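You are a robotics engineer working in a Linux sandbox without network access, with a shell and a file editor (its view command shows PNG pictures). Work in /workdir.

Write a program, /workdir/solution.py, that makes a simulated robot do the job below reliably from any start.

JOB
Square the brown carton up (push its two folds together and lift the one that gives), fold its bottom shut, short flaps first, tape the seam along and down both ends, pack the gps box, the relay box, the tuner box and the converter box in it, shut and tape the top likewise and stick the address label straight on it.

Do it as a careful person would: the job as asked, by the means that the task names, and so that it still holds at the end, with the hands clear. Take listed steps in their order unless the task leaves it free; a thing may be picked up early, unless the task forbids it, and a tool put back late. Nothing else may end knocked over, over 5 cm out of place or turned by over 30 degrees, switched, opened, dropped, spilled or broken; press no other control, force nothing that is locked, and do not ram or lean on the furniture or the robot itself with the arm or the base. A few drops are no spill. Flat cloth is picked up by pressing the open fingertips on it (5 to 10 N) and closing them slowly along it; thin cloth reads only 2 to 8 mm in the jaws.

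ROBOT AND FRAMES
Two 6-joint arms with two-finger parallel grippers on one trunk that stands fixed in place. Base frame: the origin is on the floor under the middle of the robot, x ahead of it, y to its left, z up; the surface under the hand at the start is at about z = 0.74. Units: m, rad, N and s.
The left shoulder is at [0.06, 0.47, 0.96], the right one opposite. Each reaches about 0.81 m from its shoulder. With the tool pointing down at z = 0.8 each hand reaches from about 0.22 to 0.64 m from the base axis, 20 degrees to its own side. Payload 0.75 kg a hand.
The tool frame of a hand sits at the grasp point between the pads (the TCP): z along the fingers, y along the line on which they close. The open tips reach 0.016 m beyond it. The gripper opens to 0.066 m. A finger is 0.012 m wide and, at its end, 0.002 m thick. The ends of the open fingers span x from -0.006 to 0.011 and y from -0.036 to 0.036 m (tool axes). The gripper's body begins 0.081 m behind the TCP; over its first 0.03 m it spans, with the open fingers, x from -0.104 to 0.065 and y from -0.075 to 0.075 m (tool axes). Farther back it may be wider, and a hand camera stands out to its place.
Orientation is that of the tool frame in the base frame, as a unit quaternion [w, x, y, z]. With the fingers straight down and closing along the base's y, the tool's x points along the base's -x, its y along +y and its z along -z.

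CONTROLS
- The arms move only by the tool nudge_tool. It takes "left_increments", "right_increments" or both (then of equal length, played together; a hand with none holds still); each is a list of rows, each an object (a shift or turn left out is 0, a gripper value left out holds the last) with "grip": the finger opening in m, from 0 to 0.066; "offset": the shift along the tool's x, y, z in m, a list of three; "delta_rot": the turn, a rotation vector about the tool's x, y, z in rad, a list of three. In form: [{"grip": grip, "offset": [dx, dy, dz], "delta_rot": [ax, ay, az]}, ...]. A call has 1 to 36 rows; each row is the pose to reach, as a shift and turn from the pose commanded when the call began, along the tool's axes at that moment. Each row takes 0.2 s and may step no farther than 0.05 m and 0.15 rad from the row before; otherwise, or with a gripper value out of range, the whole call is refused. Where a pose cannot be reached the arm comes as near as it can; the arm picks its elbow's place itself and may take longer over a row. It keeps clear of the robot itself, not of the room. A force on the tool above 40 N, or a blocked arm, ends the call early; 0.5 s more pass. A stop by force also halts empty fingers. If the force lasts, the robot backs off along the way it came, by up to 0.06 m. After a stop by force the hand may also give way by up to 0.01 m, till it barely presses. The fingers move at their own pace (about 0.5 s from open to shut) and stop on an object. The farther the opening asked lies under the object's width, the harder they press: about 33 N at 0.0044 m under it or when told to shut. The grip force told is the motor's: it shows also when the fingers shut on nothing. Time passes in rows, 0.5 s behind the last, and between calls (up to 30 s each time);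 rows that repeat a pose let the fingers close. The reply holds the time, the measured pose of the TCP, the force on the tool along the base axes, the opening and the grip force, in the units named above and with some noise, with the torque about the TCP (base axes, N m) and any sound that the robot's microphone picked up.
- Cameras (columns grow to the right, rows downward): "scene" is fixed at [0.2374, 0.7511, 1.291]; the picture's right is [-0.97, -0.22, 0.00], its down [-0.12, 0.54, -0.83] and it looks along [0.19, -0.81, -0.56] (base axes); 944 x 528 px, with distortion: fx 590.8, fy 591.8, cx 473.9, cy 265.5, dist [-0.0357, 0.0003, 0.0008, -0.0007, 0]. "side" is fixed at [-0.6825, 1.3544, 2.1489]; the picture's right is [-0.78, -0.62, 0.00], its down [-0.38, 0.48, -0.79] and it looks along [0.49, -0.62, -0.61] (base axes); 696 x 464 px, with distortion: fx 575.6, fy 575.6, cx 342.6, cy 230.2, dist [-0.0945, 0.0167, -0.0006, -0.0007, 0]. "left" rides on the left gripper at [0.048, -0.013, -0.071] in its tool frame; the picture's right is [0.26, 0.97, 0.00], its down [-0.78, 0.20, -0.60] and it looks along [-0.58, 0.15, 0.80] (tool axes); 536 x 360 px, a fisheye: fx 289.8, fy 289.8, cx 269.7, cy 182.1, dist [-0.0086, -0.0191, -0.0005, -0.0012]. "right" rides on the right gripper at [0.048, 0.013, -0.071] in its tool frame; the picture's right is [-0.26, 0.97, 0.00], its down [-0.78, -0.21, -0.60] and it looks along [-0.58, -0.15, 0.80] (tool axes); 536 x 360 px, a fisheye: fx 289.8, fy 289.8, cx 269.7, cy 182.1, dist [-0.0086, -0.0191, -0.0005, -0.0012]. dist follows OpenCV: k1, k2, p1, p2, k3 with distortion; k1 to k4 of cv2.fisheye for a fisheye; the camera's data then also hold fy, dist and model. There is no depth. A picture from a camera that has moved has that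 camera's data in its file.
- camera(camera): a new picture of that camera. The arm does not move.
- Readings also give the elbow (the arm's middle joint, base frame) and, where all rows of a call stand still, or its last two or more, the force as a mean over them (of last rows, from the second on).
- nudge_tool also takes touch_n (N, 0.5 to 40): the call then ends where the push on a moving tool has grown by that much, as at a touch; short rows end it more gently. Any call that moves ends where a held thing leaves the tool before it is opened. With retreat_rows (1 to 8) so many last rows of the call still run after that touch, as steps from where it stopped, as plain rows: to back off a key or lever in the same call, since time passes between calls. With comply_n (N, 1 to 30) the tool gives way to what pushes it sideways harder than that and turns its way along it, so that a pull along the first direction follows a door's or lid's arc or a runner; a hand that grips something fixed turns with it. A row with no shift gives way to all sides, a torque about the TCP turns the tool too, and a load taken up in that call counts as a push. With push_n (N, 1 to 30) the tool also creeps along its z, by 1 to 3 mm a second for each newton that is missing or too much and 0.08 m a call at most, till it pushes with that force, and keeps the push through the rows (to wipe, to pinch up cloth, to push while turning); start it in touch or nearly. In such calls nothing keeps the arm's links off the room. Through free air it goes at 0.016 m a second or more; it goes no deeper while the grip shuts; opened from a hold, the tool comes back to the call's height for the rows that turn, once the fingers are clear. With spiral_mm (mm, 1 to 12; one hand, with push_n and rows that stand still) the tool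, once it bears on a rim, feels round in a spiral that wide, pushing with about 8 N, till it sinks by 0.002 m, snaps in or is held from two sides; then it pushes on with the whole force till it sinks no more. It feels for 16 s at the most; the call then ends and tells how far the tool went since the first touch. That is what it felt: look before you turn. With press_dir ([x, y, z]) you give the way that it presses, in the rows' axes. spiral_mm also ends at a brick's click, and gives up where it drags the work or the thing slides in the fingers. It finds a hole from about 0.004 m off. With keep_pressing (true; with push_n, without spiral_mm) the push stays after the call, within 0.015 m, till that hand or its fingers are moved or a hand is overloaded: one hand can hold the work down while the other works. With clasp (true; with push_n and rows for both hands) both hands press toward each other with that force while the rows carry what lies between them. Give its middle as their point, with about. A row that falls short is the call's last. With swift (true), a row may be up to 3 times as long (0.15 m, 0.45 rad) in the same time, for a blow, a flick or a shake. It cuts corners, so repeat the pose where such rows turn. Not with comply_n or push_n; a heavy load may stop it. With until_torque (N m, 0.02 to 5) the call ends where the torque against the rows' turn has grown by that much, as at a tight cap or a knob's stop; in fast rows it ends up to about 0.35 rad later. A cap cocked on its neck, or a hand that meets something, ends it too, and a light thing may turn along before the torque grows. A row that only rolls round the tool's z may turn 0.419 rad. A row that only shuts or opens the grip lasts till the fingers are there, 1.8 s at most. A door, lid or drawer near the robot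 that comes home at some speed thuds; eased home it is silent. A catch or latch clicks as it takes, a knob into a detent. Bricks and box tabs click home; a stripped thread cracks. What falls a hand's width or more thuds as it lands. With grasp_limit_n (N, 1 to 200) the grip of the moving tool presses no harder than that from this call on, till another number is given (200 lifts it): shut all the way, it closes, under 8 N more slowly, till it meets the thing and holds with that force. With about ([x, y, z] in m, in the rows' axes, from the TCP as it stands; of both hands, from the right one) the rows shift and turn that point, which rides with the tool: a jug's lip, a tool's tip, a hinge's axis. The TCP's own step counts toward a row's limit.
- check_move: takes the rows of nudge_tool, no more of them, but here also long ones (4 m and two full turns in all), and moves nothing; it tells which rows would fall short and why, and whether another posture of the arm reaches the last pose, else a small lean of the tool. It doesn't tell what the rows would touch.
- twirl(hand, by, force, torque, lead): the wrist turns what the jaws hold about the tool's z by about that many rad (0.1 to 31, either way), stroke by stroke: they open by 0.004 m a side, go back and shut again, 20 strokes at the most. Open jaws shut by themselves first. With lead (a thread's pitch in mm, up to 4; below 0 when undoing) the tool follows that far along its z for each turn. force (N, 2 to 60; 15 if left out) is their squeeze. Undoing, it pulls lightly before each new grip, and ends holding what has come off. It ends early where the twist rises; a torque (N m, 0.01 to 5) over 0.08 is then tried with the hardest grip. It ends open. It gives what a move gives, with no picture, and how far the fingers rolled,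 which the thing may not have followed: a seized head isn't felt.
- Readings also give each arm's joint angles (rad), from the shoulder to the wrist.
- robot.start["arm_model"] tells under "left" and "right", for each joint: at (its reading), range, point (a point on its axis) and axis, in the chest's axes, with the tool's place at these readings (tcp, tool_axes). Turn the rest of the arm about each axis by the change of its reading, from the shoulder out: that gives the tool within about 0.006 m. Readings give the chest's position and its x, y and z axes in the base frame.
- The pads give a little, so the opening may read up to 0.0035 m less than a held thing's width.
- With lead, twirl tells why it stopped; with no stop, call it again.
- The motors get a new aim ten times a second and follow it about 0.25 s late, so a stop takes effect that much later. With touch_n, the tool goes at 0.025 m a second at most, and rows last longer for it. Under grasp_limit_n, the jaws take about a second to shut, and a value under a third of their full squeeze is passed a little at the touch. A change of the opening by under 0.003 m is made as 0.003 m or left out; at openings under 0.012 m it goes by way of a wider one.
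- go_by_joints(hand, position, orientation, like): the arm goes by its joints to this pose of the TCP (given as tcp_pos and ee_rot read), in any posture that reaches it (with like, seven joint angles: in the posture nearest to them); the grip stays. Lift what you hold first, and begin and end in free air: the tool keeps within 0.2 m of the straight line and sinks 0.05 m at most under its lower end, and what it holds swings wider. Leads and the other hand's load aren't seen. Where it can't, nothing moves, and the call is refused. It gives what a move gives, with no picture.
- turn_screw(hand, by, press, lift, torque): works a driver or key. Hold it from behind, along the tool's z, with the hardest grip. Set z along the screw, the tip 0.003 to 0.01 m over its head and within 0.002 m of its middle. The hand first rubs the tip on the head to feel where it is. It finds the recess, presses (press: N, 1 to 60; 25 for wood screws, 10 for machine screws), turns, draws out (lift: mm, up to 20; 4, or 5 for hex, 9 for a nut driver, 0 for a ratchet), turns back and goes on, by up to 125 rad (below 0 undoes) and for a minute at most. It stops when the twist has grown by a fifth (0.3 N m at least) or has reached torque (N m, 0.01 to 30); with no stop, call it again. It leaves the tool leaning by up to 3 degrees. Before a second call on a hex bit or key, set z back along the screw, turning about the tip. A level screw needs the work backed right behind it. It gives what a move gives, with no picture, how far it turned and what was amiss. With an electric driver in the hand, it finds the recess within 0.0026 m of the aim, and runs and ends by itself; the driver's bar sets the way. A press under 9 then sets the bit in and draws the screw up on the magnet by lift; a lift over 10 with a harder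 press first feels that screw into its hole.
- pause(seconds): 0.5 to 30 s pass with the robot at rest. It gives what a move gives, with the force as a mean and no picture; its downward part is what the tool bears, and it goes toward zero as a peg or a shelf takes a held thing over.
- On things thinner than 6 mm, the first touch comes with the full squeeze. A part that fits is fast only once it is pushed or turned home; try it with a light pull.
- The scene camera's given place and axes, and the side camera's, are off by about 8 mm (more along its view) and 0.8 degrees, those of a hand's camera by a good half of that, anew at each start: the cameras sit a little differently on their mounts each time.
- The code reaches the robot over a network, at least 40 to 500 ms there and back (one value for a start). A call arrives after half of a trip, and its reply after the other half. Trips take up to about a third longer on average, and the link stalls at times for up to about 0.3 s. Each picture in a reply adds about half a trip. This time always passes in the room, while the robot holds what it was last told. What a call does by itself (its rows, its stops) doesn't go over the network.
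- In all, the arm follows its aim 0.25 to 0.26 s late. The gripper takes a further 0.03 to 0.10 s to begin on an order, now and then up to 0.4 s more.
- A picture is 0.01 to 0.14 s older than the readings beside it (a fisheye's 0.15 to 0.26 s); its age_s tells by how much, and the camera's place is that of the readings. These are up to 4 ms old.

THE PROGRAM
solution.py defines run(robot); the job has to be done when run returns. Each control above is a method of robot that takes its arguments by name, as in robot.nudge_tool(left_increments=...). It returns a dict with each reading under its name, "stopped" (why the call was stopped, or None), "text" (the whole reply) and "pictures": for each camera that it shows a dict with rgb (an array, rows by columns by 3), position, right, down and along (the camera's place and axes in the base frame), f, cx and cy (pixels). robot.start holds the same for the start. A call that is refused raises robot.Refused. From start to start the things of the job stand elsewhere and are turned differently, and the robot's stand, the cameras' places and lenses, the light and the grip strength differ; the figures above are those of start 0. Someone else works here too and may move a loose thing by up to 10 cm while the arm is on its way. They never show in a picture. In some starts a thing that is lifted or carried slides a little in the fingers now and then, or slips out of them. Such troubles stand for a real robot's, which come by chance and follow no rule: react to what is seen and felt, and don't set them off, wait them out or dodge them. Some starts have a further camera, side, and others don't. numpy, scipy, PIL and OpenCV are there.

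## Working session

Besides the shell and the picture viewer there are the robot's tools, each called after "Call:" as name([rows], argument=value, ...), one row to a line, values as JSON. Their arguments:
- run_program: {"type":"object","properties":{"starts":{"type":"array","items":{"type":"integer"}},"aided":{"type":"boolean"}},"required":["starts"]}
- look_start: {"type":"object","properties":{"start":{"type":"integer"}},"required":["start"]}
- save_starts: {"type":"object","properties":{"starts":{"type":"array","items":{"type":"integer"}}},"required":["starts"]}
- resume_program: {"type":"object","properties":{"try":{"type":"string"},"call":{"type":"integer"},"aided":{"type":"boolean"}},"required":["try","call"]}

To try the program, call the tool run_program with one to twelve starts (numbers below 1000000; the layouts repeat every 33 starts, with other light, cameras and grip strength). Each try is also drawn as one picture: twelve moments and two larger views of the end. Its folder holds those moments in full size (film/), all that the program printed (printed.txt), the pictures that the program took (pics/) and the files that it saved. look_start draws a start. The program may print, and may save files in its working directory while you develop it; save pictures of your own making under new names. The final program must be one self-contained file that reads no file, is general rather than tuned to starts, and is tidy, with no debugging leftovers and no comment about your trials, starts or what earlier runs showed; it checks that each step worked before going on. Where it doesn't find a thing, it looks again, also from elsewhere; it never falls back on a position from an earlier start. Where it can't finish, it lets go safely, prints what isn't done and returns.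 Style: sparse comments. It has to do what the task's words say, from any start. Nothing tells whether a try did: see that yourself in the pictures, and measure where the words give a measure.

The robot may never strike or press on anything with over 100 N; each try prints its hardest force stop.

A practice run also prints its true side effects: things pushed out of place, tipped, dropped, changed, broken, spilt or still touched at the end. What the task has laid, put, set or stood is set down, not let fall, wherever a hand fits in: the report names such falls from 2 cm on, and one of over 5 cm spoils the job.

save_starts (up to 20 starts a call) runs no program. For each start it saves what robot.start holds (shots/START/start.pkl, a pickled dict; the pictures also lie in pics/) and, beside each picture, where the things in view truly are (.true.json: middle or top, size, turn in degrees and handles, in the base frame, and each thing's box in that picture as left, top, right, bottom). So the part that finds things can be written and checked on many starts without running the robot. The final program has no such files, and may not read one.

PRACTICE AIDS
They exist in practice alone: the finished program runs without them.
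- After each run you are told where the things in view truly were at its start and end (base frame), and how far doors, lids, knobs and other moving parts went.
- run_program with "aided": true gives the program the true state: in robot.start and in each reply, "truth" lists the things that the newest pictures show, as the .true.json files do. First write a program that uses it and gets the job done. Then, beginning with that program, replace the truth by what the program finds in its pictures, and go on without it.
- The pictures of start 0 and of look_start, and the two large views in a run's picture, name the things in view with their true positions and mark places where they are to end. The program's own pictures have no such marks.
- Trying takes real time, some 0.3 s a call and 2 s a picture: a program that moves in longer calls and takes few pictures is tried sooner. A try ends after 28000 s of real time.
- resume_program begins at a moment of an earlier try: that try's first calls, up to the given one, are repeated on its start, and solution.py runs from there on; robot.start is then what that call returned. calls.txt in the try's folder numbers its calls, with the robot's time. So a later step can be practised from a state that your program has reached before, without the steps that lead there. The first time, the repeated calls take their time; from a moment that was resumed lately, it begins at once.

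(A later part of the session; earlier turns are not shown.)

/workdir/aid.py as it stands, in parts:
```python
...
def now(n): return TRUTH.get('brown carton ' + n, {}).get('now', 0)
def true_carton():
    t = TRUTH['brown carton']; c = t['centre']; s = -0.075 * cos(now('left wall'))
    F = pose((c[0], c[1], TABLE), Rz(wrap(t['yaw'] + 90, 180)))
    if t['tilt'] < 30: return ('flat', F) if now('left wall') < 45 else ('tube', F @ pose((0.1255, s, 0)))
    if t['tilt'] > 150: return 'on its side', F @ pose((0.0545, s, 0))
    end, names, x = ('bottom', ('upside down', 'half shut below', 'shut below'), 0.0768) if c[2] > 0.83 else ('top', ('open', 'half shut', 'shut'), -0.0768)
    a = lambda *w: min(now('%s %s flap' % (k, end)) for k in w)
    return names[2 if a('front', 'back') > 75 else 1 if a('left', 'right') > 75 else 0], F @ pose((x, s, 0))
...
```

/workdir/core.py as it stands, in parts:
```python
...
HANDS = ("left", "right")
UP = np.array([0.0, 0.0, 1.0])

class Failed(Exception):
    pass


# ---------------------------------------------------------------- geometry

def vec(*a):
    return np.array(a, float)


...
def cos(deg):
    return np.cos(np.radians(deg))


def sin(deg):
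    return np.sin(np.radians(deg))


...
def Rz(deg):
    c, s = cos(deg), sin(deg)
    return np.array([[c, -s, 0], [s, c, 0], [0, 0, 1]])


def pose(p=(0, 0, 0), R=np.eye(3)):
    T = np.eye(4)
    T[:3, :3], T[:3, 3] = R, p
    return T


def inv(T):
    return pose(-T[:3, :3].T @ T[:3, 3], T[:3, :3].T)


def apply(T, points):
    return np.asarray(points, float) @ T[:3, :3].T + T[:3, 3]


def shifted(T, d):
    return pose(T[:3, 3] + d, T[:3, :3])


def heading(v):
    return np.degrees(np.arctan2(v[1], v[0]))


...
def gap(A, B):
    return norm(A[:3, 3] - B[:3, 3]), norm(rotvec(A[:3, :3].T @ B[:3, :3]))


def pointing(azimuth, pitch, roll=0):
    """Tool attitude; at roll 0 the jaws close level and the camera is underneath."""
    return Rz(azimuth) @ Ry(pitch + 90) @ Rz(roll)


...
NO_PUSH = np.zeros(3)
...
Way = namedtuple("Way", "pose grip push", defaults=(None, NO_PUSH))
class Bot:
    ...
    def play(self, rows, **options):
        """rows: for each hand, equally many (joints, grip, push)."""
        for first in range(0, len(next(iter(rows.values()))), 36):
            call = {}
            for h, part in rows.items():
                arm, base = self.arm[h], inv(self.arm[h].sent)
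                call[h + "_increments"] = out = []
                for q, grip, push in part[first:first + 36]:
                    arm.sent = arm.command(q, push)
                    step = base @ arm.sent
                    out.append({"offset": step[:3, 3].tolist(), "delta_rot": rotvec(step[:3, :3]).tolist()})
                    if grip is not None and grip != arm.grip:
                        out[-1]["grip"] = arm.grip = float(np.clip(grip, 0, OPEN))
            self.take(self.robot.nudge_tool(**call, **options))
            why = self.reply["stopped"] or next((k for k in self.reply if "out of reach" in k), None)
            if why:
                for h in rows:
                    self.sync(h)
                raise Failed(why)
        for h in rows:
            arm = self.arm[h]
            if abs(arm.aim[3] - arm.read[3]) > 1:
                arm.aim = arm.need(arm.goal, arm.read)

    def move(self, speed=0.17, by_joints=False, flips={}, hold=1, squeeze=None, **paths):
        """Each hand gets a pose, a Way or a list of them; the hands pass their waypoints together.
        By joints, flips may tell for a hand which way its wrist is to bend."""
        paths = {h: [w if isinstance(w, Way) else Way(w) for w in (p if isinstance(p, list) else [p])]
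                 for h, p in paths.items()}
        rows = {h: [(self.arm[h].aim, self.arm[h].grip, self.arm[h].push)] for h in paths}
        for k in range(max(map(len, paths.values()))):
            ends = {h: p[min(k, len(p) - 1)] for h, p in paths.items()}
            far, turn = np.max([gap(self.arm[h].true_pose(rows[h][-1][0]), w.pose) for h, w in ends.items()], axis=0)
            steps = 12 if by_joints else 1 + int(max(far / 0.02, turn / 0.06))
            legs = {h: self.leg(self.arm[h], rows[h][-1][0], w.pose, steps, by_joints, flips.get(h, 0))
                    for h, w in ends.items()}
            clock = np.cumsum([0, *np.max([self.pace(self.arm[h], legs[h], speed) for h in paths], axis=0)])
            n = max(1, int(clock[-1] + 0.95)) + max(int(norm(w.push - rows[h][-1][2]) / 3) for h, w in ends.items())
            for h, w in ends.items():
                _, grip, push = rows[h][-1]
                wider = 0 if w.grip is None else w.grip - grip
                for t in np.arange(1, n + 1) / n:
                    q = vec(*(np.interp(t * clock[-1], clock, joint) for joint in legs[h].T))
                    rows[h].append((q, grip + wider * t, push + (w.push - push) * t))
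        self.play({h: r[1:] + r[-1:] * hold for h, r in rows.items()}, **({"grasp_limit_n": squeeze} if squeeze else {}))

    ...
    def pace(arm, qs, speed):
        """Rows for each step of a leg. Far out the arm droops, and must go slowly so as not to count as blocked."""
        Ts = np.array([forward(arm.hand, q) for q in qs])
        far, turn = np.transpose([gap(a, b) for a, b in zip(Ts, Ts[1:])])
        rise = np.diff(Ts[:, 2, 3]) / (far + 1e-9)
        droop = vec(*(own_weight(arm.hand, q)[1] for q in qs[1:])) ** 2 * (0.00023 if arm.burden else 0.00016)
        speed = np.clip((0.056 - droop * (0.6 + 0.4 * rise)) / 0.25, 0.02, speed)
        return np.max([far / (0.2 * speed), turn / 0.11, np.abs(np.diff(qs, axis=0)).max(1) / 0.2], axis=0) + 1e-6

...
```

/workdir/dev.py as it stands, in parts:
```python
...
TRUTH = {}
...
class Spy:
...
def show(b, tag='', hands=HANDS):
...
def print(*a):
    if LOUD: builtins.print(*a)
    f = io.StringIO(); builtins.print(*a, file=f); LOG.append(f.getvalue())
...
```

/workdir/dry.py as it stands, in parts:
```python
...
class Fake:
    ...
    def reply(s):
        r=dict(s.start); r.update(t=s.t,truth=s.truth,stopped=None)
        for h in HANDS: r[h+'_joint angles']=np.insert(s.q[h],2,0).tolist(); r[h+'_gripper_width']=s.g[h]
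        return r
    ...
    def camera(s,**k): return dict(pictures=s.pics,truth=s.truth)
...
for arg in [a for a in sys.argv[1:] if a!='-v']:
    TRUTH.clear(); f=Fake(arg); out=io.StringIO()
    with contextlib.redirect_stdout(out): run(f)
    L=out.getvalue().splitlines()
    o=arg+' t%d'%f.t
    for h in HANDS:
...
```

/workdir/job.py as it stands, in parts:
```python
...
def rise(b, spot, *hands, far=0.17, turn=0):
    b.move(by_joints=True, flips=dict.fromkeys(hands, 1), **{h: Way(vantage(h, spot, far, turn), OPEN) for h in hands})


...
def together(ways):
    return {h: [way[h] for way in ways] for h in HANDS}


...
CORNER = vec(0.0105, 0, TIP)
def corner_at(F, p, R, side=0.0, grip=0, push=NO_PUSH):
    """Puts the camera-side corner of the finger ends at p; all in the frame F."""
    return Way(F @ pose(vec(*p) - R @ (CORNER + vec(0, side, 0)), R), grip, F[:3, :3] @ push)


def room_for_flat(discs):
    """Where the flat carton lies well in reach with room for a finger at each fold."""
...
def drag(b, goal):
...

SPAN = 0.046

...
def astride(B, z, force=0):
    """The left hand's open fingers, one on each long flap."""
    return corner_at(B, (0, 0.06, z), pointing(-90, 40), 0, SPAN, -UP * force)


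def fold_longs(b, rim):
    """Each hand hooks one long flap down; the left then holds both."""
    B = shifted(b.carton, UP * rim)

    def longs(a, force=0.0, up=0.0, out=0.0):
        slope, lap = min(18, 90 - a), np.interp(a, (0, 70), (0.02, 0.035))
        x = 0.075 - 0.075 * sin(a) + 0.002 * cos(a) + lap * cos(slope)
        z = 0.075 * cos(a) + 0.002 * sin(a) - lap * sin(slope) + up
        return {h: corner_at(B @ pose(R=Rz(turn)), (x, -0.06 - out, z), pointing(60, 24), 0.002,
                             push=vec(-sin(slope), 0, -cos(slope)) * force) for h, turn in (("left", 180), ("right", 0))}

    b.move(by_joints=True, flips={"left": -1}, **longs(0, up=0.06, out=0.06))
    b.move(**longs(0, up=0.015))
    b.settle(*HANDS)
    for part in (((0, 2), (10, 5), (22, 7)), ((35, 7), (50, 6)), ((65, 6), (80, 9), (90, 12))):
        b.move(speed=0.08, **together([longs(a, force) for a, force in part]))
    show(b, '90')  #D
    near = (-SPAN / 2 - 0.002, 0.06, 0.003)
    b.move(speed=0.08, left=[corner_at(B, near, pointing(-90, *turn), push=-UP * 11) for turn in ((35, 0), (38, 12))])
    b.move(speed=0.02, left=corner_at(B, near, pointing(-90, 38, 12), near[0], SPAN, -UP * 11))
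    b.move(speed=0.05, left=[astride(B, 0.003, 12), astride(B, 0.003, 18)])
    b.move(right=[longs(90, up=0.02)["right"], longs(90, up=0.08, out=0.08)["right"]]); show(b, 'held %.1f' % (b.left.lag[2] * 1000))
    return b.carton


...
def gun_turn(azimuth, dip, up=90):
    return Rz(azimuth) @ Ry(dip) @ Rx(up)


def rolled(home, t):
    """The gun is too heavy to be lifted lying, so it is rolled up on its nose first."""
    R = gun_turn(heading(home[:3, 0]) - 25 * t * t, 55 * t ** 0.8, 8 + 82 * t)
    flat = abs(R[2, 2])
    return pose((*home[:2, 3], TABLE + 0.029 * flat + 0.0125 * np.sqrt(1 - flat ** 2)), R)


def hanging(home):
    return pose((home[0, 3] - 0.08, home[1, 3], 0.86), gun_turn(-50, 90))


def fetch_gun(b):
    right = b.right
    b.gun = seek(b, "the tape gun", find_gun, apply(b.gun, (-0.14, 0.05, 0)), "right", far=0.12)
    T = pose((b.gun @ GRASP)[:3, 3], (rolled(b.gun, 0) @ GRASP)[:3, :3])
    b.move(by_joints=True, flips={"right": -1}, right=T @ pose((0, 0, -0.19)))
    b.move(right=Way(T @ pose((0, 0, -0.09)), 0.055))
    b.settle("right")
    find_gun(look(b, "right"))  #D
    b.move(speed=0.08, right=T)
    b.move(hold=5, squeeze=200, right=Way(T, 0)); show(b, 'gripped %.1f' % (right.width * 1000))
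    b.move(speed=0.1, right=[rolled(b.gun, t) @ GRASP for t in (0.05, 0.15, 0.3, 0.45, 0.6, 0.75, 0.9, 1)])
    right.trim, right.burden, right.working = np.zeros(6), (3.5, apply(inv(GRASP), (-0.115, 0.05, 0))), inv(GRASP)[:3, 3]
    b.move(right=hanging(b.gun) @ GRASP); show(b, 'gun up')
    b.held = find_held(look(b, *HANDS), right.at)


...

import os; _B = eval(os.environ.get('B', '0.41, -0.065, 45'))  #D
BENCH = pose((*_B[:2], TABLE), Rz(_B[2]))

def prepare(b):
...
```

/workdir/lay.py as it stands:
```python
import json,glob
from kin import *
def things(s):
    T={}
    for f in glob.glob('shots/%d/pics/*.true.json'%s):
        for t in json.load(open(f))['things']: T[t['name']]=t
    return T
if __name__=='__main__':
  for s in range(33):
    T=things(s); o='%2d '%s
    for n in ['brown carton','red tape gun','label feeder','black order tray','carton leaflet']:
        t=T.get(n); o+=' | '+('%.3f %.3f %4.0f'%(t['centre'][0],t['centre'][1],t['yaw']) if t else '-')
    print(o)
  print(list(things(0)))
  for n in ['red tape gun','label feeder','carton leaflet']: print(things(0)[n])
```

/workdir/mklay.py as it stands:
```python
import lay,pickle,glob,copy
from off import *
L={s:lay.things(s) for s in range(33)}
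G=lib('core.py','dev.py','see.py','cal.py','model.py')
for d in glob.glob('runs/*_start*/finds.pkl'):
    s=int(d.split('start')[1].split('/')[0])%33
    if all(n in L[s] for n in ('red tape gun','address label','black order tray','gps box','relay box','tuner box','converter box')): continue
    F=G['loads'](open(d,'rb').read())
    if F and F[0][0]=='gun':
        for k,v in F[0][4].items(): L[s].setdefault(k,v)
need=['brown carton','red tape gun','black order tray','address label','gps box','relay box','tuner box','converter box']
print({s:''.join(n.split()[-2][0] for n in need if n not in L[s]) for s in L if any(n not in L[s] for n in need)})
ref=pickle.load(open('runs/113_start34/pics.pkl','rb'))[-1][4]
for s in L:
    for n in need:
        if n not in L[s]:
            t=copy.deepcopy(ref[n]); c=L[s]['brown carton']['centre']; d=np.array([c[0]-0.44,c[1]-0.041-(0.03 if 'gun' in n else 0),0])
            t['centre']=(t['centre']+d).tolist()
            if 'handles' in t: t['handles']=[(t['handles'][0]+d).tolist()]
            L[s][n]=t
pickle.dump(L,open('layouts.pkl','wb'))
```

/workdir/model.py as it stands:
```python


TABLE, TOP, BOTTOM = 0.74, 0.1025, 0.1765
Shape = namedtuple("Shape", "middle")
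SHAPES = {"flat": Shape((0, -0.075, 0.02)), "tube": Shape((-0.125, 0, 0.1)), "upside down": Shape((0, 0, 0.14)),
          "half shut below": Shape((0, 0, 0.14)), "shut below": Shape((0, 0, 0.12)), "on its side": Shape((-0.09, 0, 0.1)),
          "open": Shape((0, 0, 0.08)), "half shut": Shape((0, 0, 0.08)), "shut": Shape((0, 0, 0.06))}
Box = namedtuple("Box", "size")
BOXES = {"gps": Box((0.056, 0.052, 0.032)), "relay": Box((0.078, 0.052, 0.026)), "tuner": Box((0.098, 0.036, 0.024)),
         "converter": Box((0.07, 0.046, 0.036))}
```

```bash
cd /workdir && python3 - <<'X'
s=open('job.py').read()
s=s.replace("import os; _B = eval(os.environ.get('B', '0.41, -0.065, 45'))  #D\nBENCH = pose((*_B[:2], TABLE), Rz(_B[2]))","BENCH = pose((0.385, -0.065, TABLE), Rz(45))")
s=s.replace("**longs(0, up=0.06, out=0.06))","**longs(0, up=0.05, out=0.015))")
s=s.replace('longs(90, up=0.08, out=0.08)["right"]','longs(90, up=0.08, out=0.04)["right"]')
s=s.replace('''def rolled(home, t):
    """The gun is too heavy to be lifted lying, so it is rolled up on its nose first."""
    R = gun_turn(heading(home[:3, 0]) - 25 * t * t, 55 * t ** 0.8, 8 + 82 * t)
    flat = abs(R[2, 2])
    return pose((*home[:2, 3], TABLE + 0.029 * flat + 0.0125 * np.sqrt(1 - flat ** 2)), R)


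def hanging(home):
    return pose((home[0, 3] - 0.08, home[1, 3], 0.86), gun_turn(-50, 90))
''','''def rolled(home, t):
    """The gun is too heavy to be lifted lying, so it is drawn near and rolled up on its nose first."""
    R = gun_turn(heading(home[:3, 0]) - 25 * t * t, 55 * t ** 0.8, 8 + 82 * t)
    flat, drawn = abs(R[2, 2]), max(home[0, 3] - 0.63, 0) * min(t / 0.3, 1)
    return pose((home[0, 3] - drawn, home[1, 3], TABLE + 0.029 * flat + 0.0125 * np.sqrt(1 - flat ** 2)), R)


def hanging(home):
    return pose((min(home[0, 3] - 0.08, 0.55), home[1, 3], 0.86), gun_turn(-50, 90))
''')
open('job.py','w').write(s)
s=open('core.py').read()
s=s.replace('''    def move(self, speed=0.17, by_joints=False, flips={}, hold=1, squeeze=None, **paths):
        """Each hand gets a pose, a Way or a list of them; the hands pass their waypoints together.
        By joints, flips may tell for a hand which way its wrist is to bend."""
''','''    def swing(self, flips={}, **paths):
        """Through free air, joint by joint; flips may tell for a hand which way its wrist is to bend."""
        for speed in (0.17, 0.1, 0.06):
            try:
                return self.move(speed, True, flips, **paths)
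            except Stopped:
                if speed < 0.1:
                    raise

    def move(self, speed=0.17, by_joints=False, flips={}, hold=1, squeeze=None, **paths):
        """Each hand gets a pose, a Way or a list of them; the hands pass their waypoints together."""
''')
s=s.replace("raise Failed(why)","raise Stopped(why)").replace('''class Failed(Exception):
    pass
''','''class Failed(Exception):
    pass


class Stopped(Failed):
    pass
''').replace("(0.056 - droop","(0.053 - droop")
open('core.py','w').write(s)
import re
for f in ('job.py','cal.py'):
    s=open(f).read(); s=s.replace("b.move(by_joints=True, ","b.swing("); open(f,'w').write(s)
s=open('dry.py').read()
s=s.replace("    TRUTH.clear(); f=Fake(arg);","    TRUTH.clear(); f=Fake(arg)\n    if os.environ.get('GUN'):\n        x,y,a=eval(os.environ['GUN']); t=[t for t in f.truth if t['name']=='red tape gun'][0]; t['centre']=[x,y,.769]; t['handles']=[(vec(x,y,.769)+Rz(a)@vec(-.094,-.017,0)).tolist()]\n   ")
open('dry.py','w').write(s)
s=open('mklay.py').read()
s=s.replace("for k,v in F[0][4].items(): L[s].setdefault(k,v)","pass\n    F=[f for f in F if f[0]=='gun']\n    if F:\n        for k,v in F[0][4].items(): L[s].setdefault(k,v)")
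open('mklay.py','w').write(s)
X
grep -n "by_joints" job.py cal.py; python3 mklay.py; ./go; for G in 0.42,-0.29,-10 0.63,-0.29,8 0.63,-0.42,-10 0.42,-0.42,8; do GUN=$G python3 dry.py 7 | grep -v 'platform.*\(stand_up\|lay_down\)'| cut -c1-220; done
```

```text
{0: 't', 3: 't', 4: 't', 10: 't', 11: 't', 12: 't', 13: 't', 14: 't', 15: 't', 16: 't', 17: 't', 18: 't', 19: 't', 20: 't', 21: 't', 22: 't', 23: 't', 24: 'to', 25: 't', 26: 't', 27: 't', 28: 't', 29: 'to', 30: 'o', 31: 't', 32: 't'}
7 t247 l M12.4@71 q5 2.50@37 r M13.3@182 q5 2.48@80 ymin -0.52@225 gun 
   ['441,run', '1219,run', '1189,make_bottom', '1055,close', '1022,tape', '295,move', '317,leg', '194,follow'] sol.Failed: the left wrist would pass its limit <- along [154 t244] r-2,2,1
7 t249 l M12.6@45 q5 2.50@37 r M13.6@80 q5 2.61@103 ymin -0.51@19 gun 
   ['441,run', '1219,run', '1189,make_bottom', '1055,close', '1022,tape', '295,move', '317,leg', '194,follow'] sol.Failed: the left wrist would pass its limit <- along [155 t246] r-2,2,1
7 t249 l M12.6@45 q5 2.50@37 r M13.6@80 q5 2.61@103 ymin -0.64@226 gun 
   ['441,run', '1219,run', '1189,make_bottom', '1055,close', '1022,tape', '295,move', '317,leg', '194,follow'] sol.Failed: the left wrist would pass its limit <- along [154 t246] r-2,2,1
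7 t248 l M12.6@45 q5 2.50@37 r M13.6@80 q5 2.61@103 ymin -0.62@220 gun 
   ['441,run', '1219,run', '1189,make_bottom', '1055,close', '1022,tape', '295,move', '317,leg', '194,follow'] sol.Failed: the left wrist would pass its limit <- along [154 t245] r-2,2,1
```

```bash
cd /workdir && python3 - <<'X'
s=open('job.py').read()
s=s.replace("SPAN = 0.046","SPAN = 0.052\nHOLD = pose((0, 0.065, 0), Rz(-30))")
s=s.replace("return corner_at(B, (0, 0.06, z), pointing(-90, 40), 0, SPAN, -UP * force)","return corner_at(B @ HOLD, (0, 0, z), pointing(-90, 40), 0, SPAN, -UP * force)")
s=s.replace('''    near = (-SPAN / 2 - 0.002, 0.06, 0.003)
    b.move(speed=0.08, left=[corner_at(B, near, pointing(-90, *turn), push=-UP * 11) for turn in ((35, 0), (38, 12))])
    b.move(speed=0.02, left=corner_at(B, near, pointing(-90, 38, 12), near[0], SPAN, -UP * 11))''','''    near = (-SPAN / 2 - 0.002, 0, 0.003)
    b.move(speed=0.08, left=[corner_at(B @ HOLD, near, pointing(-90, *turn), push=-UP * 11) for turn in ((35, 0), (38, 12))])
    b.move(speed=0.02, left=corner_at(B @ HOLD, near, pointing(-90, 38, 12), near[0], SPAN, -UP * 11))''')
s=s.replace('b.swing(flips={"left": -1}, **longs(','b.swing(flips={"left": 1}, **longs(')
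open('job.py','w').write(s)
X
./go; for G in 0.42,-0.29,-10 0.63,-0.29,8 0.63,-0.42,-10 0.42,-0.42,8; do GUN=$G python3 dry.py 7 | grep -v 'platform.*\(stand_up\|lay_down\)'| cut -c1-220; done; Q='left 170 275' python3 dry.py 7 | tail -22 | grep -v DRY
```

```text
7 t719 l M12.9@440 q5 2.81@543 r M13.8@704 q5 2.63@334 ymin -0.52@223 gun 12.4 12.7
7 t730 l M12.9@445 q5 2.81@548 r M13.8@715 q5 2.63@339 ymin -0.51@19 gun 12.4 12.7
7 t730 l M12.9@445 q5 2.81@548 r M13.8@720 q5 2.63@339 ymin -0.65@638 gun 12.4 12.7
7 t726 l M12.9@442 q5 2.81@546 r M13.8@711 q5 2.63@337 ymin -0.62@578 gun 12.4 12.7
7 t719 l M12.9@439 q5 2.81@543 r M13.8@709 q5 2.63@336 ymin -0.51@19 gun 12.4 12.7
174 [ 1.04  0.11  1.33  0.07  1.35 -0.07]
174 [ 1.08  0.14  1.45  0.4   1.01 -0.41]
174 [ 1.11  0.16  1.56  0.69  0.7  -0.71]
174 [ 1.16  0.18  1.7   1.05  0.31 -1.1 ]
177 [ 1.17  0.24  1.74  1.39  0.13 -1.45]
181 [ 1.16  0.29  1.76  1.7   0.14 -1.76]
181 [ 1.09  0.29  1.85  2.11  0.21 -2.2 ]
184 [ 1.01  0.38  1.94  2.35  0.38 -2.52]
186 [ 1.01  0.35  1.93  2.01  0.27 -2.19]
186 [ 1.01  0.32  1.92  1.65  0.23 -1.83]
186 [ 1.02  0.32  1.89  1.33  0.24 -1.65]
191 [ 0.95  0.36  1.81  0.99  0.33 -1.2 ]
244 [ 0.79  0.3   1.79  1.18  0.59 -1.56]
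```

```bash
cd /workdir && python3 - <<'X'
s=open('job.py').read()
s=s.replace('b.swing(flips={"left": 1}, **longs(','b.swing(flips={"left": -1}, **longs(')
s=s.replace('''    flat, drawn = abs(R[2, 2]), max(home[0, 3] - 0.63, 0) * min(t / 0.3, 1)
    return pose((home[0, 3] - drawn, home[1, 3], TABLE + 0.029 * flat + 0.0125 * np.sqrt(1 - flat ** 2)), R)
''','''    flat, place = abs(R[2, 2]), home[:2, 3]
    place = place + (np.clip(place, (0, -0.42), (0.63, 0)) - place) * min(t / 0.3, 1)
    return pose((*place, TABLE + 0.029 * flat + 0.0125 * np.sqrt(1 - flat ** 2)), R)
''')
s=s.replace("return pose((min(home[0, 3] - 0.08, 0.55), home[1, 3], 0.86), gun_turn(-50, 90))","return pose(rolled(home, 1)[:3, 3] + vec(-0.08, 0, 0.11), gun_turn(-50, 90))")
s=s.replace("show(b, 'gripped %.1f' % (right.width * 1000))","show(b, 'gripped %.1f %.1f' % (right.width * 1000, b.reply['right_gripper_force']))")
open('job.py','w').write(s)
X
./go; for G in 0.42,-0.29,-10 0.63,-0.42,-10; do GUN=$G python3 dry.py 7 | grep -v 'platform.*\(stand_up\|lay_down\)'| cut -c1-220; done; python3 dry.py 1 6 8 9 10 | grep -v 'platform.*\(stand_up\|lay_down\)'| cut -c1-220
```

```text
7 t722 l M12.9@442 q5 2.50@37 r M13.8@712 q5 2.63@339 ymin -0.52@224 gun 12.4 12.7
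7 t730 l M12.9@446 q5 2.50@37 r M13.8@715 q5 2.63@340 ymin -0.57@277 gun 12.4 12.7
1 t727 l M12.9@443 q5 2.35@337 r M13.8@80 q5 2.65@103 ymin -0.51@19 gun 12.4 12.7
6 t735 l M13.0@370 q5 2.36@102 r M13.8@720 q5 2.63@339 ymin -0.51@19 gun 12.4 12.7
8 t730 l M12.9@449 q5 2.36@102 r M13.8@720 q5 2.63@339 ymin -0.51@19 gun 12.4 12.7
9 t733 l M13.4@42 q5 2.35@338 r M13.8@723 q5 2.66@103 ymin -0.51@19 gun 12.4 12.7
10 t729 l M12.9@445 q5 2.47@37 r M13.8@714 q5 2.63@337 ymin -0.54@223 gun 12.4 12.7
```

Call:
run_program(starts=[1,6,9,10], aided=true)

```text
start 1: the program ran to its end; ended at 358 s after 192 calls; force stops 0; side effects: none; picture: runs/122_start1/film.png
truly, at the start (base frame, m): brown carton middle [0.462, 0.041, 0.742], turned -86.0 degrees; gps box middle [0.508, 0.296, 0.76], turned 106.0 degrees; brown carton inside top [0.418, 0.038, 0.818], turned -86.0 degrees; relay box middle [0.475, 0.381, 0.757], turned 106.0 degrees; tuner box middle [0.39, 0.26, 0.756], turned 106.0 degrees; converter box middle [0.358, 0.347, 0.762], turned 106.0 degrees; address label middle [0.335, -0.519, 0.815], turned -104.0 degrees; black order tray middle [0.43, 0.321, 0.747], turned 106.0 degrees; brown carton left bottom flap middle [0.375, 0.07, 0.748], turned to 0.0 degrees (shut 90.0, open 0.0); brown carton left wall middle [0.459, 0.076, 0.748], turned to 2.0 degrees (shut 90.0, open 0.0); brown carton front bottom flap middle [0.373, 0.034, 0.742], turned to 0.0 degrees (shut 90.0, open 0.0); brown carton left top flap middle [0.544, 0.083, 0.748], turned to 0.0 degrees (shut 90.0, open 0.0); brown carton back bottom flap middle [0.385, -0.115, 0.751], turned to 0.0 degrees (shut 90.0, open 0.0); brown carton front top flap middle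 [0.551, 0.048, 0.742], turned to 0.0 degrees (shut 90.0, open 0.0); brown carton back wall middle [0.474, -0.108, 0.751], turned to 178.0 degrees (shut 90.0, open 0.0); red tape gun middle [0.431, -0.304, 0.769], turned -2.0 degrees
truly, at the end (base frame, m): brown carton middle [0.333, -0.113, 0.866], turned -43.0 degrees; gps box middle [0.508, 0.297, 0.76], turned 106.0 degrees; brown carton inside top [0.386, -0.057, 0.911], turned -43.0 degrees; relay box middle [0.475, 0.381, 0.757], turned 106.0 degrees; tuner box middle [0.39, 0.26, 0.756], turned 106.0 degrees; converter box middle [0.358, 0.348, 0.762], turned 106.0 degrees; address label middle [0.335, -0.519, 0.815], turned -104.0 degrees; brown carton right wall middle [0.469, -0.135, 0.866], turned to 88.3 degrees (shut 90.0, open 0.0); brown carton left wall middle [0.306, 0.018, 0.866], turned to 88.3 degrees (shut 90.0, open 0.0); brown carton left bottom flap middle [0.333, -0.009, 0.913], turned to 90.2 degrees (shut 90.0, open 0.0); brown carton right top flap middle [0.469, -0.135, 0.782], turned to -0.0 degrees (shut 90.0, open 0.0); brown carton left top flap middle [0.306, 0.018, 0.782], turned to 0.0 degrees (shut 90.0, open 0.0); red tape gun middle [0.422, -0.298, 0.769], turned -1.0 degrees; brown carton front bottom flap middle [0.359, -0.086, 0.917], turned to 90.2 degrees (shut 90.0, open 0.0); brown carton back bottom flap middle [0.415, -0.032, 0.917], turned to 90.3 degrees (shut 90.0, open 0.0); brown carton front top flap middle [0.334, -0.113, 0.778], turned to 1.8 degrees (shut 90.0, open 0.0)
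truly, parts that move: brown carton left bottom flap turns from 90 (shut) to 0 (open) degrees: 0 at the start, 0 to 148.2 on the way, 90.2 at the end; brown carton left wall turns from 90 (shut) to 0 (open) degrees: 2 at the start, 2 to 135 on the way, 88.3 at the end; brown carton front bottom flap turns from 90 (shut) to 0 (open) degrees: 0 at the start, 0 to 90.4 on the way, 90.2 at the end; brown carton left top flap turns from 90 (shut) to 0 (open) degrees: 0 at the start, 0 to 0 on the way, 0 at the end; brown carton back bottom flap turns from 90 (shut) to 0 (open) degrees: 0 at the start, -1.2 to 90.4 on the way, 90.3 at the end; brown carton front top flap turns from 90 (shut) to 0 (open) degrees: 0 at the start, -1.3 to 1.9 on the way, 1.8 at the end; brown carton back wall turns from 90 (shut) to 0 (open) degrees: 178 at the start, 45 to 178 on the way, 91.7 at the end; brown carton back top flap turns from 90 (shut) to 0 (open) degrees: 0 at the start, 0 to 4.1 on the way, 2.1 at the end
== make_bottom [188 t349] l2,1,1 F0,0,-2 r2,0,0 F-1,-3,-2 |
EXTRA row 4 (row 4: the arm would meet the robot's body; short by 0.019 m and 0.0 rad)
['441,run', '1221,run', '1195,turn_over', '686,advance', '1195,<lambda>', '869,lay_down', '305,move', '271,play'] <run_path>.Stopped: left hand out of reach, approached as far as the arm can

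start 6: the program ran to its end; ended at 476 s after 254 calls; force stops 0; side effects: none; picture: runs/122_start6/film.png
truly, at the start (base frame, m): brown carton middle [0.452, 0.061, 0.742], turned -92.0 degrees; gps box middle [0.571, 0.326, 0.76], turned 72.0 degrees; brown carton inside top [0.407, 0.063, 0.818], turned -92.0 degrees; relay box middle [0.592, 0.414, 0.757], turned 72.0 degrees; tuner box middle [0.454, 0.362, 0.756], turned 72.0 degrees; converter box middle [0.476, 0.452, 0.762], turned 72.0 degrees; address label middle [0.421, -0.525, 0.815], turned -96.0 degrees; black order tray middle [0.521, 0.39, 0.747], turned 72.0 degrees; brown carton back bottom flap middle [0.357, -0.085, 0.751], turned to 0.0 degrees (shut 90.0, open 0.0); brown carton right bottom flap middle [0.359, -0.12, 0.744], turned to -0.0 degrees (shut 90.0, open 0.0); brown carton front bottom flap middle [0.363, 0.065, 0.742], turned to 0.0 degrees (shut 90.0, open 0.0); brown carton left bottom flap middle [0.368, 0.099, 0.748], turned to 0.0 degrees (shut 90.0, open 0.0); brown carton back wall middle [0.446, -0.089, 0.751], turned to 178.0 degrees (shut 90.0, open 0.0); brown carton left wall middle [0.453, 0.096, 0.748], turned to 2.0 degrees (shut 90.0, open 0.0); brown carton left top flap middle [0.538, 0.093, 0.748], turned to 0.0 degrees (shut 90.0, open 0.0); brown carton back top flap middle [0.534, -0.092, 0.751], turned to 0.0 degrees (shut 90.0, open 0.0)
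truly, at the end (base frame, m): brown carton middle [0.335, -0.122, 0.866], turned -42.0 degrees; gps box middle [0.571, 0.326, 0.76], turned 72.0 degrees; brown carton inside top [0.387, -0.066, 0.911], turned -42.0 degrees; relay box middle [0.592, 0.414, 0.757], turned 72.0 degrees; tuner box middle [0.454, 0.362, 0.756], turned 72.0 degrees; converter box middle [0.476, 0.452, 0.762], turned 72.0 degrees; address label middle [0.421, -0.525, 0.815], turned -96.0 degrees; brown carton right wall middle [0.47, -0.141, 0.866], turned to 89.7 degrees (shut 90.0, open 0.0); brown carton left wall middle [0.305, 0.01, 0.866], turned to 89.7 degrees (shut 90.0, open 0.0); brown carton right bottom flap middle [0.442, -0.115, 0.913], turned to 90.7 degrees (shut 90.0, open 0.0); brown carton left bottom flap middle [0.333, -0.016, 0.913], turned to 90.6 degrees (shut 90.0, open 0.0); brown carton right top flap middle [0.47, -0.141, 0.782], turned to -0.0 degrees (shut 90.0, open 0.0); brown carton left top flap middle [0.305, 0.01, 0.782], turned to 0.0 degrees (shut 90.0, open 0.0); brown carton front bottom flap middle [0.361, -0.094, 0.917], turned to 90.2 degrees (shut 90.0, open 0.0); brown carton back bottom flap middle [0.414, -0.037, 0.917], turned to 90.3 degrees (shut 90.0, open 0.0); brown carton front top flap middle [0.336, -0.121, 0.778], turned to 2.0 degrees (shut 90.0, open 0.0)
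truly, parts that move: brown carton back bottom flap turns from 90 (shut) to 0 (open) degrees: 0 at the start, 0 to 90.4 on the way, 90.3 at the end; brown carton right bottom flap turns from 90 (shut) to 0 (open) degrees: -0 at the start, -1.3 to 149.5 on the way, 90.7 at the end; brown carton front bottom flap turns from 90 (shut) to 0 (open) degrees: 0 at the start, -1.1 to 90.4 on the way, 90.2 at the end; brown carton left bottom flap turns from 90 (shut) to 0 (open) degrees: 0 at the start, -0.8 to 148.2 on the way, 90.6 at the end; brown carton back wall turns from 90 (shut) to 0 (open) degrees: 178 at the start, 45 to 178 on the way, 90.3 at the end; brown carton left wall turns from 90 (shut) to 0 (open) degrees: 2 at the start, 2 to 135 on the way, 89.7 at the end; brown carton left top flap turns from 90 (shut) to 0 (open) degrees: 0 at the start, 0 to 0 on the way, 0 at the end; brown carton back top flap turns from 90 (shut) to 0 (open) degrees: 0 at the start, 0 to 6.1 on the way, 1.7 at the end
== make_bottom [250 t467] l-4,-2,-6 F-1,1,-3 r-1,3,0 F4,3,1 |
EXTRA row 4 (row 4: the arm would meet the robot's body; short by 0.01 m and 0.0 rad)
['441,run', '1221,run', '1195,turn_over', '686,advance', '1195,<lambda>', '869,lay_down', '305,move', '271,play'] <run_path>.Stopped: left hand out of reach, approached as far as the arm can

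start 9: the program ran to its end; ended at 409 s after 200 calls; force stops 0; side effects: none; picture: runs/122_start9/film.png
truly, at the start (base frame, m): brown carton middle [0.496, 0.02, 0.742], turned -86.0 degrees; gps box middle [0.508, 0.242, 0.76], turned 17.0 degrees; brown carton inside top [0.452, 0.017, 0.818], turned -86.0 degrees; relay box middle [0.592, 0.275, 0.757], turned 17.0 degrees; tuner box middle [0.47, 0.359, 0.756], turned 17.0 degrees; converter box middle [0.558, 0.392, 0.762], turned 17.0 degrees; address label middle [0.41, -0.482, 0.815], turned -100.0 degrees; brown carton back bottom flap middle [0.418, -0.135, 0.751], turned to 0.0 degrees (shut 90.0, open 0.0); brown carton front bottom flap middle [0.407, 0.014, 0.742], turned to 0.0 degrees (shut 90.0, open 0.0); brown carton left bottom flap middle [0.409, 0.049, 0.748], turned to 0.0 degrees (shut 90.0, open 0.0); brown carton back wall middle [0.506, -0.129, 0.751], turned to 178.0 degrees (shut 90.0, open 0.0); brown carton left wall middle [0.494, 0.055, 0.748], turned to 2.0 degrees (shut 90.0, open 0.0); brown carton back top flap middle [0.595, -0.123, 0.751], turned to 0.0 degrees (shut 90.0, open 0.0); black order tray middle [0.532, 0.32, 0.747], turned 17.0 degrees; red tape gun middle [0.559, -0.29, 0.769], turned -7.0 degrees; brown carton left top flap middle [0.578, 0.061, 0.748], turned to 0.0 degrees (shut 90.0, open 0.0)
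truly, at the end (base frame, m): brown carton middle [0.457, -0.022, 0.742], turned -77.0 degrees; gps box middle [0.508, 0.242, 0.76], turned 17.0 degrees; brown carton inside top [0.414, -0.032, 0.819], turned -77.0 degrees; relay box middle [0.592, 0.275, 0.757], turned 17.0 degrees; tuner box middle [0.47, 0.359, 0.756], turned 17.0 degrees; converter box middle [0.558, 0.392, 0.762], turned 17.0 degrees; address label middle [0.41, -0.482, 0.815], turned -100.0 degrees; brown carton back bottom flap middle [0.404, -0.187, 0.751], turned to 0.2 degrees (shut 90.0, open 0.0); brown carton left bottom flap middle [0.367, -0.006, 0.749], turned to 0.0 degrees (shut 90.0, open 0.0); brown carton left wall middle [0.45, 0.013, 0.749], turned to 2.0 degrees (shut 90.0, open 0.0); brown carton back wall middle [0.49, -0.168, 0.751], turned to 178.0 degrees (shut 90.0, open 0.0); brown carton front bottom flap middle [0.371, -0.041, 0.742], turned to 0.1 degrees (shut 90.0, open 0.0); brown carton left top flap middle [0.532, 0.031, 0.749], turned to 0.0 degrees (shut 90.0, open 0.0); brown carton front top flap middle [0.544, -0.002, 0.742], turned to 0.0 degrees (shut 90.0, open 0.0); brown carton back top flap middle [0.577, -0.148, 0.751], turned to 0.0 degrees (shut 90.0, open 0.0); red tape gun middle [0.564, -0.308, 0.769], turned -13.0 degrees
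truly, parts that move: brown carton back bottom flap turns from 90 (shut) to 0 (open) degrees: 0 at the start, 0 to 0.2 on the way, 0.2 at the end; brown carton front bottom flap turns from 90 (shut) to 0 (open) degrees: 0 at the start, 0 to 0.1 on the way, 0.1 at the end; brown carton left bottom flap turns from 90 (shut) to 0 (open) degrees: 0 at the start, 0 to 0 on the way, 0 at the end; brown carton back wall turns from 90 (shut) to 0 (open) degrees: 178 at the start, 178 to 178 on the way, 178 at the end; brown carton left wall turns from 90 (shut) to 0 (open) degrees: 2 at the start, 2 to 2 on the way, 2 at the end; brown carton back top flap turns from 90 (shut) to 0 (open) degrees: 0 at the start, 0 to 0 on the way, 0 at the end; brown carton left top flap turns from 90 (shut) to 0 (open) degrees: 0 at the start, 0 to 0 on the way, 0 at the end; brown carton front top flap turns from 90 (shut) to 0 (open) degrees: 0 at the start, 0 to 0.1 on the way, 0 at the end
arc135 [194 t396] l1,0,0 F3,-1,-1 r-6,12,6 F-5,-4,1 |
seen flat [200 t408] l1,1,0 F-3,3,-2 r0,0,1 F2,3,2 |
['441,run', '1221,run', '1186,make_square', '688,advance'] <run_path>.Failed: the carton stays flat

start 10: the program ran to its end; ended at 307 s after 158 calls; force stops 0; side effects: pc carton back bottom is still touched; pc carton front bottom is still touched; picture: runs/122_start10/film.png
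truly, at the start (base frame, m): brown carton middle [0.401, 0.036, 0.742], turned -80.0 degrees; gps box middle [0.456, 0.405, 0.76], turned -167.0 degrees; brown carton inside top [0.357, 0.028, 0.818], turned -80.0 degrees; relay box middle [0.37, 0.376, 0.757], turned -167.0 degrees; tuner box middle [0.486, 0.285, 0.756], turned -167.0 degrees; converter box middle [0.397, 0.258, 0.762], turned -167.0 degrees; address label middle [0.373, -0.498, 0.815], turned -95.0 degrees; black order tray middle [0.427, 0.328, 0.747], turned -167.0 degrees; brown carton left top flap middle [0.478, 0.086, 0.748], turned to 0.0 degrees (shut 90.0, open 0.0); brown carton back bottom flap middle [0.341, -0.127, 0.751], turned to 0.0 degrees (shut 90.0, open 0.0); brown carton front bottom flap middle [0.314, 0.02, 0.742], turned to 0.0 degrees (shut 90.0, open 0.0); brown carton left bottom flap middle [0.311, 0.055, 0.748], turned to 0.0 degrees (shut 90.0, open 0.0); brown carton left wall middle [0.395, 0.071, 0.748], turned to 2.0 degrees (shut 90.0, open 0.0); brown carton back wall middle [0.428, -0.111, 0.751], turned to 178.0 degrees (shut 90.0, open 0.0); brown carton front top flap middle [0.488, 0.052, 0.742], turned to 0.0 degrees (shut 90.0, open 0.0); blue cloth middle [0.78, 0.425, 0.762], its own corners [[0.7, 0.465, 0.749], [0.725, 0.435, 0.741], [0.827, 0.326, 0.741], [0.773, 0.508, 0.746]], 21% lying open
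truly, at the end (base frame, m): brown carton middle [0.338, -0.126, 0.866], turned -42.0 degrees; gps box middle [0.456, 0.405, 0.76], turned -167.0 degrees; brown carton inside top [0.389, -0.069, 0.911], turned -42.0 degrees; relay box middle [0.37, 0.376, 0.757], turned -167.0 degrees; tuner box middle [0.486, 0.285, 0.756], turned -167.0 degrees; converter box middle [0.397, 0.258, 0.762], turned -167.0 degrees; address label middle [0.373, -0.498, 0.815], turned -95.0 degrees; brown carton left bottom flap middle [0.334, -0.019, 0.91], turned to 94.4 degrees (shut 90.0, open 0.0); brown carton left wall middle [0.306, 0.006, 0.866], turned to 90.3 degrees (shut 90.0, open 0.0); brown carton front bottom flap middle [0.364, -0.098, 0.917], turned to 90.5 degrees (shut 90.0, open 0.0); brown carton back bottom flap middle [0.414, -0.04, 0.917], turned to 90.6 degrees (shut 90.0, open 0.0); brown carton back wall middle [0.44, -0.011, 0.866], turned to 89.7 degrees (shut 90.0, open 0.0); brown carton right bottom flap middle [0.444, -0.118, 0.911], turned to 93.8 degrees (shut 90.0, open 0.0); brown carton left top flap middle [0.306, 0.006, 0.781], turned to 0.0 degrees (shut 90.0, open 0.0); brown carton front top flap middle [0.339, -0.126, 0.778], turned to 1.6 degrees (shut 90.0, open 0.0); brown carton back top flap middle [0.438, -0.013, 0.778], turned to 3.2 degrees (shut 90.0, open 0.0)
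truly, parts that move: brown carton left top flap turns from 90 (shut) to 0 (open) degrees: 0 at the start, 0 to 0 on the way, 0 at the end; brown carton back bottom flap turns from 90 (shut) to 0 (open) degrees: 0 at the start, -1.5 to 90.6 on the way, 90.6 at the end; brown carton front bottom flap turns from 90 (shut) to 0 (open) degrees: 0 at the start, -1.7 to 90.5 on the way, 90.5 at the end; brown carton left bottom flap turns from 90 (shut) to 0 (open) degrees: 0 at the start, -1.8 to 149.3 on the way, 94.4 at the end; brown carton left wall turns from 90 (shut) to 0 (open) degrees: 2 at the start, 2 to 135 on the way, 90.3 at the end; brown carton back wall turns from 90 (shut) to 0 (open) degrees: 178 at the start, 45 to 178 on the way, 89.7 at the end; brown carton front top flap turns from 90 (shut) to 0 (open) degrees: 0 at the start, -1 to 1.6 on the way, 1.6 at the end; brown carton back top flap turns from 90 (shut) to 0 (open) degrees: 0 at the start, 0 to 3.2 on the way, 3.2 at the end
held 6.7 [152 t297] l4,-1,7 F0,0,17 r-1,1,-2 F0,1,-2 | kbf=91 fbf=90 ftf=2 lbf=94 rbf=94 338,-126,866 y-42 t90
seen shut below [155 t302] l4,-1,7 F0,0,16 r-1,1,-3 F1,1,1 | ktf=3
['441,run', '1221,run', '1191,make_bottom', '1056,close', '976,fetch_gun', '281,swing', '295,move', '310,leg', '180,need'] <run_path>.Failed: the right hand cannot reach [ 0.435 -0.34   0.952]
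```

```bash
cd /workdir; cat > lg <<'X'
#!/bin/bash
# lg RUN START 'regex' : compact log lines
grep -E "$3" runs/$1_start$2/log.txt | sed 's/ F[-0-9]*,[-0-9]*,[-0-9]*//g; s/ \[[0-9]* t[0-9]*\]//; s/  */ /g; s/\. / /g' | cut -c1-${W:-90} | tr '\n' ';' | cut -c1-${C:-1500}; echo
X
chmod +x lg; for s in 9 6 10 1; do echo "== $s"; W=70 ./lg 122 $s 'dragged|height|^push|seen (flat|tube)|MOVED|EXTRA.*(block|force|row)'; done; for s in 1 6; do ./lg 122 $s 'gripped|held off|^down|EXTRA (rip|snap)|^cut|^end'; done
```

```text
== 9
dragged l1,0,1 r-1,2,2 | 452,33,742 y-86 t0; height 6.4 over 2.9;push 50.8 l16,15,4 r34,-57,-7 | 451,27,742 y-85 t0;push 55.4 l15,16,4 r39,-55,1 | 451,26,742 y-85 t0;seen flat l0,1,-1 r1,0,1 |; height 5.0 over 2.4;push 48.8 l15,13,5 r33,-57,-6 | 453,21,742 y-86 t0;push 54.1 l14,13,5 r38,-55,2 |;seen flat l0,0,-1 r1,0,1 |; height 6.7 over 0.8;push 51.5 l17,15,4 r33,-57,-6 | 448,12,742 y-84 t0;push 54.9 l17,15,5 r37,-54,1 |;seen flat l1,1,0 r1,1,1 |; height 4.8 over 1.3;push 52.0 l15,12,4 r35,-60,-5 | 446,8,742 y-82 t0;push 55.9 l15,12,4 r38,-57,2 |;seen flat l0,1,0 r0,1,1 |; height 5.0 over 3.3;push 53.9 l14,14,4 r37,-61,-5 | 445,2,742 y-80 t0;push 57.7 l14,14,4 r40,-58,2 | 445,1,742 y-80 t0;seen flat l0,0,0 r1,1,2 |; height 3.6 over 2.3;push 54.2 l13,10,5 r38,-65,-2 | 451,-9,742 y-79 t0;push 59.9 l12,11,4 r41,-62,5 |;seen flat l1,1,0 r0,0,1 |;

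== 6
dragged l0,-4,2 r3,-2,2 | 446,37,742 y-91 t0; height 6.7 over 0.8;push 47.9 l15,17,2 r23,-48,-9 | 444,27,742 y-90 t0;push 53.8 l15,17,2 r31,-47,0 | 444,26,742 y-90 t0;seen flat l1,0,0 r0,-2,0 |; height 3.8 over 3.6;push 47.0 l15,14,2 r23,-49,-8 | 443,6,742 y-89 t0;push 51.8 l15,14,2 r28,-47,-3 |;seen flat l0,0,0 r0,-1,0 |; height 5.1 over 1.1;push 46.1 l14,14,3 r22,-49,-7 | 442,-8,742 y-89 t0;push 54.1 l14,14,3 r28,-50,-1 |;seen flat l1,0,3 r1,0,1 |; height 3.7 over 1.4;push 2.7 l-7,-13,2 r-1,-5,-2 | lw=13 443,10,742 y-89 t0;push 11.7 l-7,-13,2 r2,-6,-2 | lw=30 442,9,742 y-90 t0;seen tube l-1,0,0 r1,1,0 | lw=85 437,-32,742 y-88 t0;EXTRA row 4 (row 4: the arm would meet the robot's body; short by 0.01;

== 10
dragged l1,0,1 r1,0,0 | 447,43,742 y-89 t0; height 4.4 over 2.1;push 50.1 l13,15,3 r27,-51,-8 | 446,27,742 y-89 t0;push 56.2 l13,15,3 r32,-50,-2 | 446,26,742 y-89 t0;seen flat l-1,1,-1 r1,1,1 |; height 3.4 over 1.8;push 3.3 l-6,-14,4 r1,-6,-4 | lw=14 445,38,742 y-90 t0;push 13.0 l-6,-14,4 r2,-8,-5 | lw=32 445,37,742 y-90 t0;seen tube l1,1,1 r1,1,1 | lw=85 441,-42,742 y-88 t0;

== 1
dragged l0,1,0 r-3,1,-3 | 454,64,742 y-86 t0;dragged l0,2,0 r-4,0,-3 | 453,68,742 y-87 t0; height 7.4 over 2.0;push 3.0 l-7,-13,1 r0,-5,-4 | lw=14 454,90,742 y-86 t0;push 13.7 l-7,-12,0 r1,-8,-7 | lbf=1 lw=32 454,89,742 y-86 t0;MOVED 86 brown carton [0.463, -0.04, 0.742] -83.0 [0.455, -0.021, 0.74;seen tube l-1,-1,0 r0,0,-1 | lw=85 455,-21,742 y-83 t0;MOVED 164 red tape gun [0.583, -0.241, 0.95] 139.0 [0.574, -0.228, 0.9;EXTRA row 4 (row 4: the arm would meet the robot's body; short by 0.01;

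gripped 22.0 29.1 l-1,0,1 r0,0,1 |; held off [ 2 -3 -6.] [-0 1 -1.]; held off [ 4 -2 -6.] [-0 1 -1.];EXTRA rip;EXTRA snap, rip;EXTRA rip, rip, rip;EXTRA rip, rip;end r-1,0,3 | ktf=2 ftf=2 334,-113,866 y-43 t90;EXTRA rip;EXTRA rip;down 22 2 r-4,2,4 |;EXTRA rip;down 33 3 r-5,1,5 |;down 43 3 r-6,3,5 |;EXTRA rip;EXTRA snap;cut r1,0,2 |;

gripped 23.2 29.4 l3,-1,2 r2,-1,-4 |; held off [ 0 -2 -2.] [-0 0 -1.]; held off [ 1 -2 -3.] [-0 0 -0.];EXTRA rip;EXTRA rip, rip;EXTRA rip, rip, rip;end r-3,0,5 | ktf=5 338,-119,866 y-42 t90;EXTRA rip;EXTRA rip;down 20 2 r-2,1,5 |;EXTRA rip;down 29 3 r-2,1,5 |;EXTRA rip;down 42 4 r-4,2,5 |;EXTRA snap;cut r2,0,4 |;
```

```bash
cd /workdir && cat > e13.py <<'X'
def trial(b, C, rel, pitch, slow=0.012, force=7):
    right = b.right
    def stop(F, y, z, pitch=78.5, push=NO_PUSH): return corner_at(F, (0, y, z), pointing(-90, pitch, 180), push=push)
    def lead(F, y, z, push=NO_PUSH): return corner_at(F, (0.005, y, z), pointing(90, pitch, 180), push=push)
    def corner(T): return apply(inv(C) @ T, CORNER)
    b.move(left=stop(C, 0.116, 0.02), right=lead(C, -0.266, 0.02))
    b.move(speed=0.04, left=stop(C, 0.116, 0.004, push=-UP * 7), right=lead(C, -0.266, 0.005))
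    b.move(speed=0.03, right=lead(C, -0.25, 0.005, push=vec(0, 4, 0)))
    y = corner(right.at)[1] - 0.004
    b.move(speed=0.04, right=[lead(C, y, 0.006), lead(C, y, 0.001, push=-UP * 5)])
    touch = corner(right.at)[2]; height = touch + rel
    if rel:
        b.move(speed=0.03, right=shifted(right.goal, UP * (height - corner(right.goal)[2] - 0.004)))
        for _ in range(7):
            missing = height - corner(right.at)[2]
            if missing < 0.001: break
            b.move(speed=0.03, right=shifted(right.goal, UP * min(0.7 * missing, 0.003)))
    else: b.move(speed=0.03, right=lead(C, y, touch - 0.002))
    b.play({"right": [(right.aim + vec(turn, 0, 0, 0, 0, 0), None, NO_PUSH) for turn in (0.01, 0.02, 0.03, 0.04, 0.05, 0.05)]})
    _, y, z = corner(right.at)
    def arc(a, force, slant=1.0):
        return lead(C, y + 0.15 * (1 - cos(a)), z + 0.15 * sin(a) - 0.005 + 0.003 * min(a / 45, 1), vec(0, cos(a * slant), -sin(a * slant)) * force)
    def span(): return norm(corner(right.at) - corner(b.left.at))
    first = span()
    b.move(speed=slow, right=[Way(right.at, push=C[:3, 1] * force), arc(6, force, 0)])
    b.move(speed=0.04, right=arc(12, 8, slant=0))
    flat = span(); out = 'rel %.1f pitch %d: touch %.1f z %.1f lift %.1f' % (rel * 1000, pitch, touch * 1000, (z - touch) * 1000, (first - flat) * 1000)
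    if first - flat < 0.012:
        b.move(speed=0.04, hold=2, right=arc(12, 20, slant=0.5), left=stop(C, 0.116, 0.004, push=vec(0, -8.4, -4)))
        b.robot.camera(camera='scene')
        out += ' push %.1f lw %.0f t%d' % ((flat - span()) * 1000, now('left wall'), TRUTH['brown carton']['tilt'])
        if flat - span() < 0.02: b.move(speed=0.04, right=[arc(12, 6, 0), arc(2, 5, 0)], left=stop(C, 0.116, 0.004, push=-UP * 7))
    builtins.print(out)
    b.move(speed=0.05, right=[Way(right.at), shifted(right.at, UP * 0.01 - C[:3, 1] * 0.01)], left=stop(C, 0.12, 0.02))
    b.move(right=lead(C, -0.266, 0.04))
    b.robot.camera(camera='scene')
@safe
def run(robot):
    b = Bot(Spy(robot)); prepare(b); goal = room_for_flat(b.discs); drag(b, goal)
    for rel, pitch in ((0, 83), (0, 87), (0.002, 83), (0.002, 87), (0.0035, 83), (0, 79), (0.0035, 87), (0.002, 79)):
        b.carton = true_carton()[1]
        if gap(b.carton, goal)[0] > 0.03: b.move(left=shifted(b.left.goal, UP * 0.08), right=shifted(b.right.goal, UP * 0.08)); drag(b, goal)
        C = b.carton
        b.swing(flips=dict.fromkeys(HANDS, 1), left=corner_at(C, (0, 0.116, 0.04), pointing(-90, 78.5, 180)), right=corner_at(C, (0, -0.266, 0.04), pointing(90, 83, 180)))
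        trial(b, C, rel, pitch)
X
./mk see.py cal.py model.py aid.py job.py e13.py; python3 dry.py 9 | cut -c1-200
```

```text
9 t316 l M13.4@88 q5 2.32@50 r M12.8@221 q5 2.26@15 ymin -0.51@19 gun 
```

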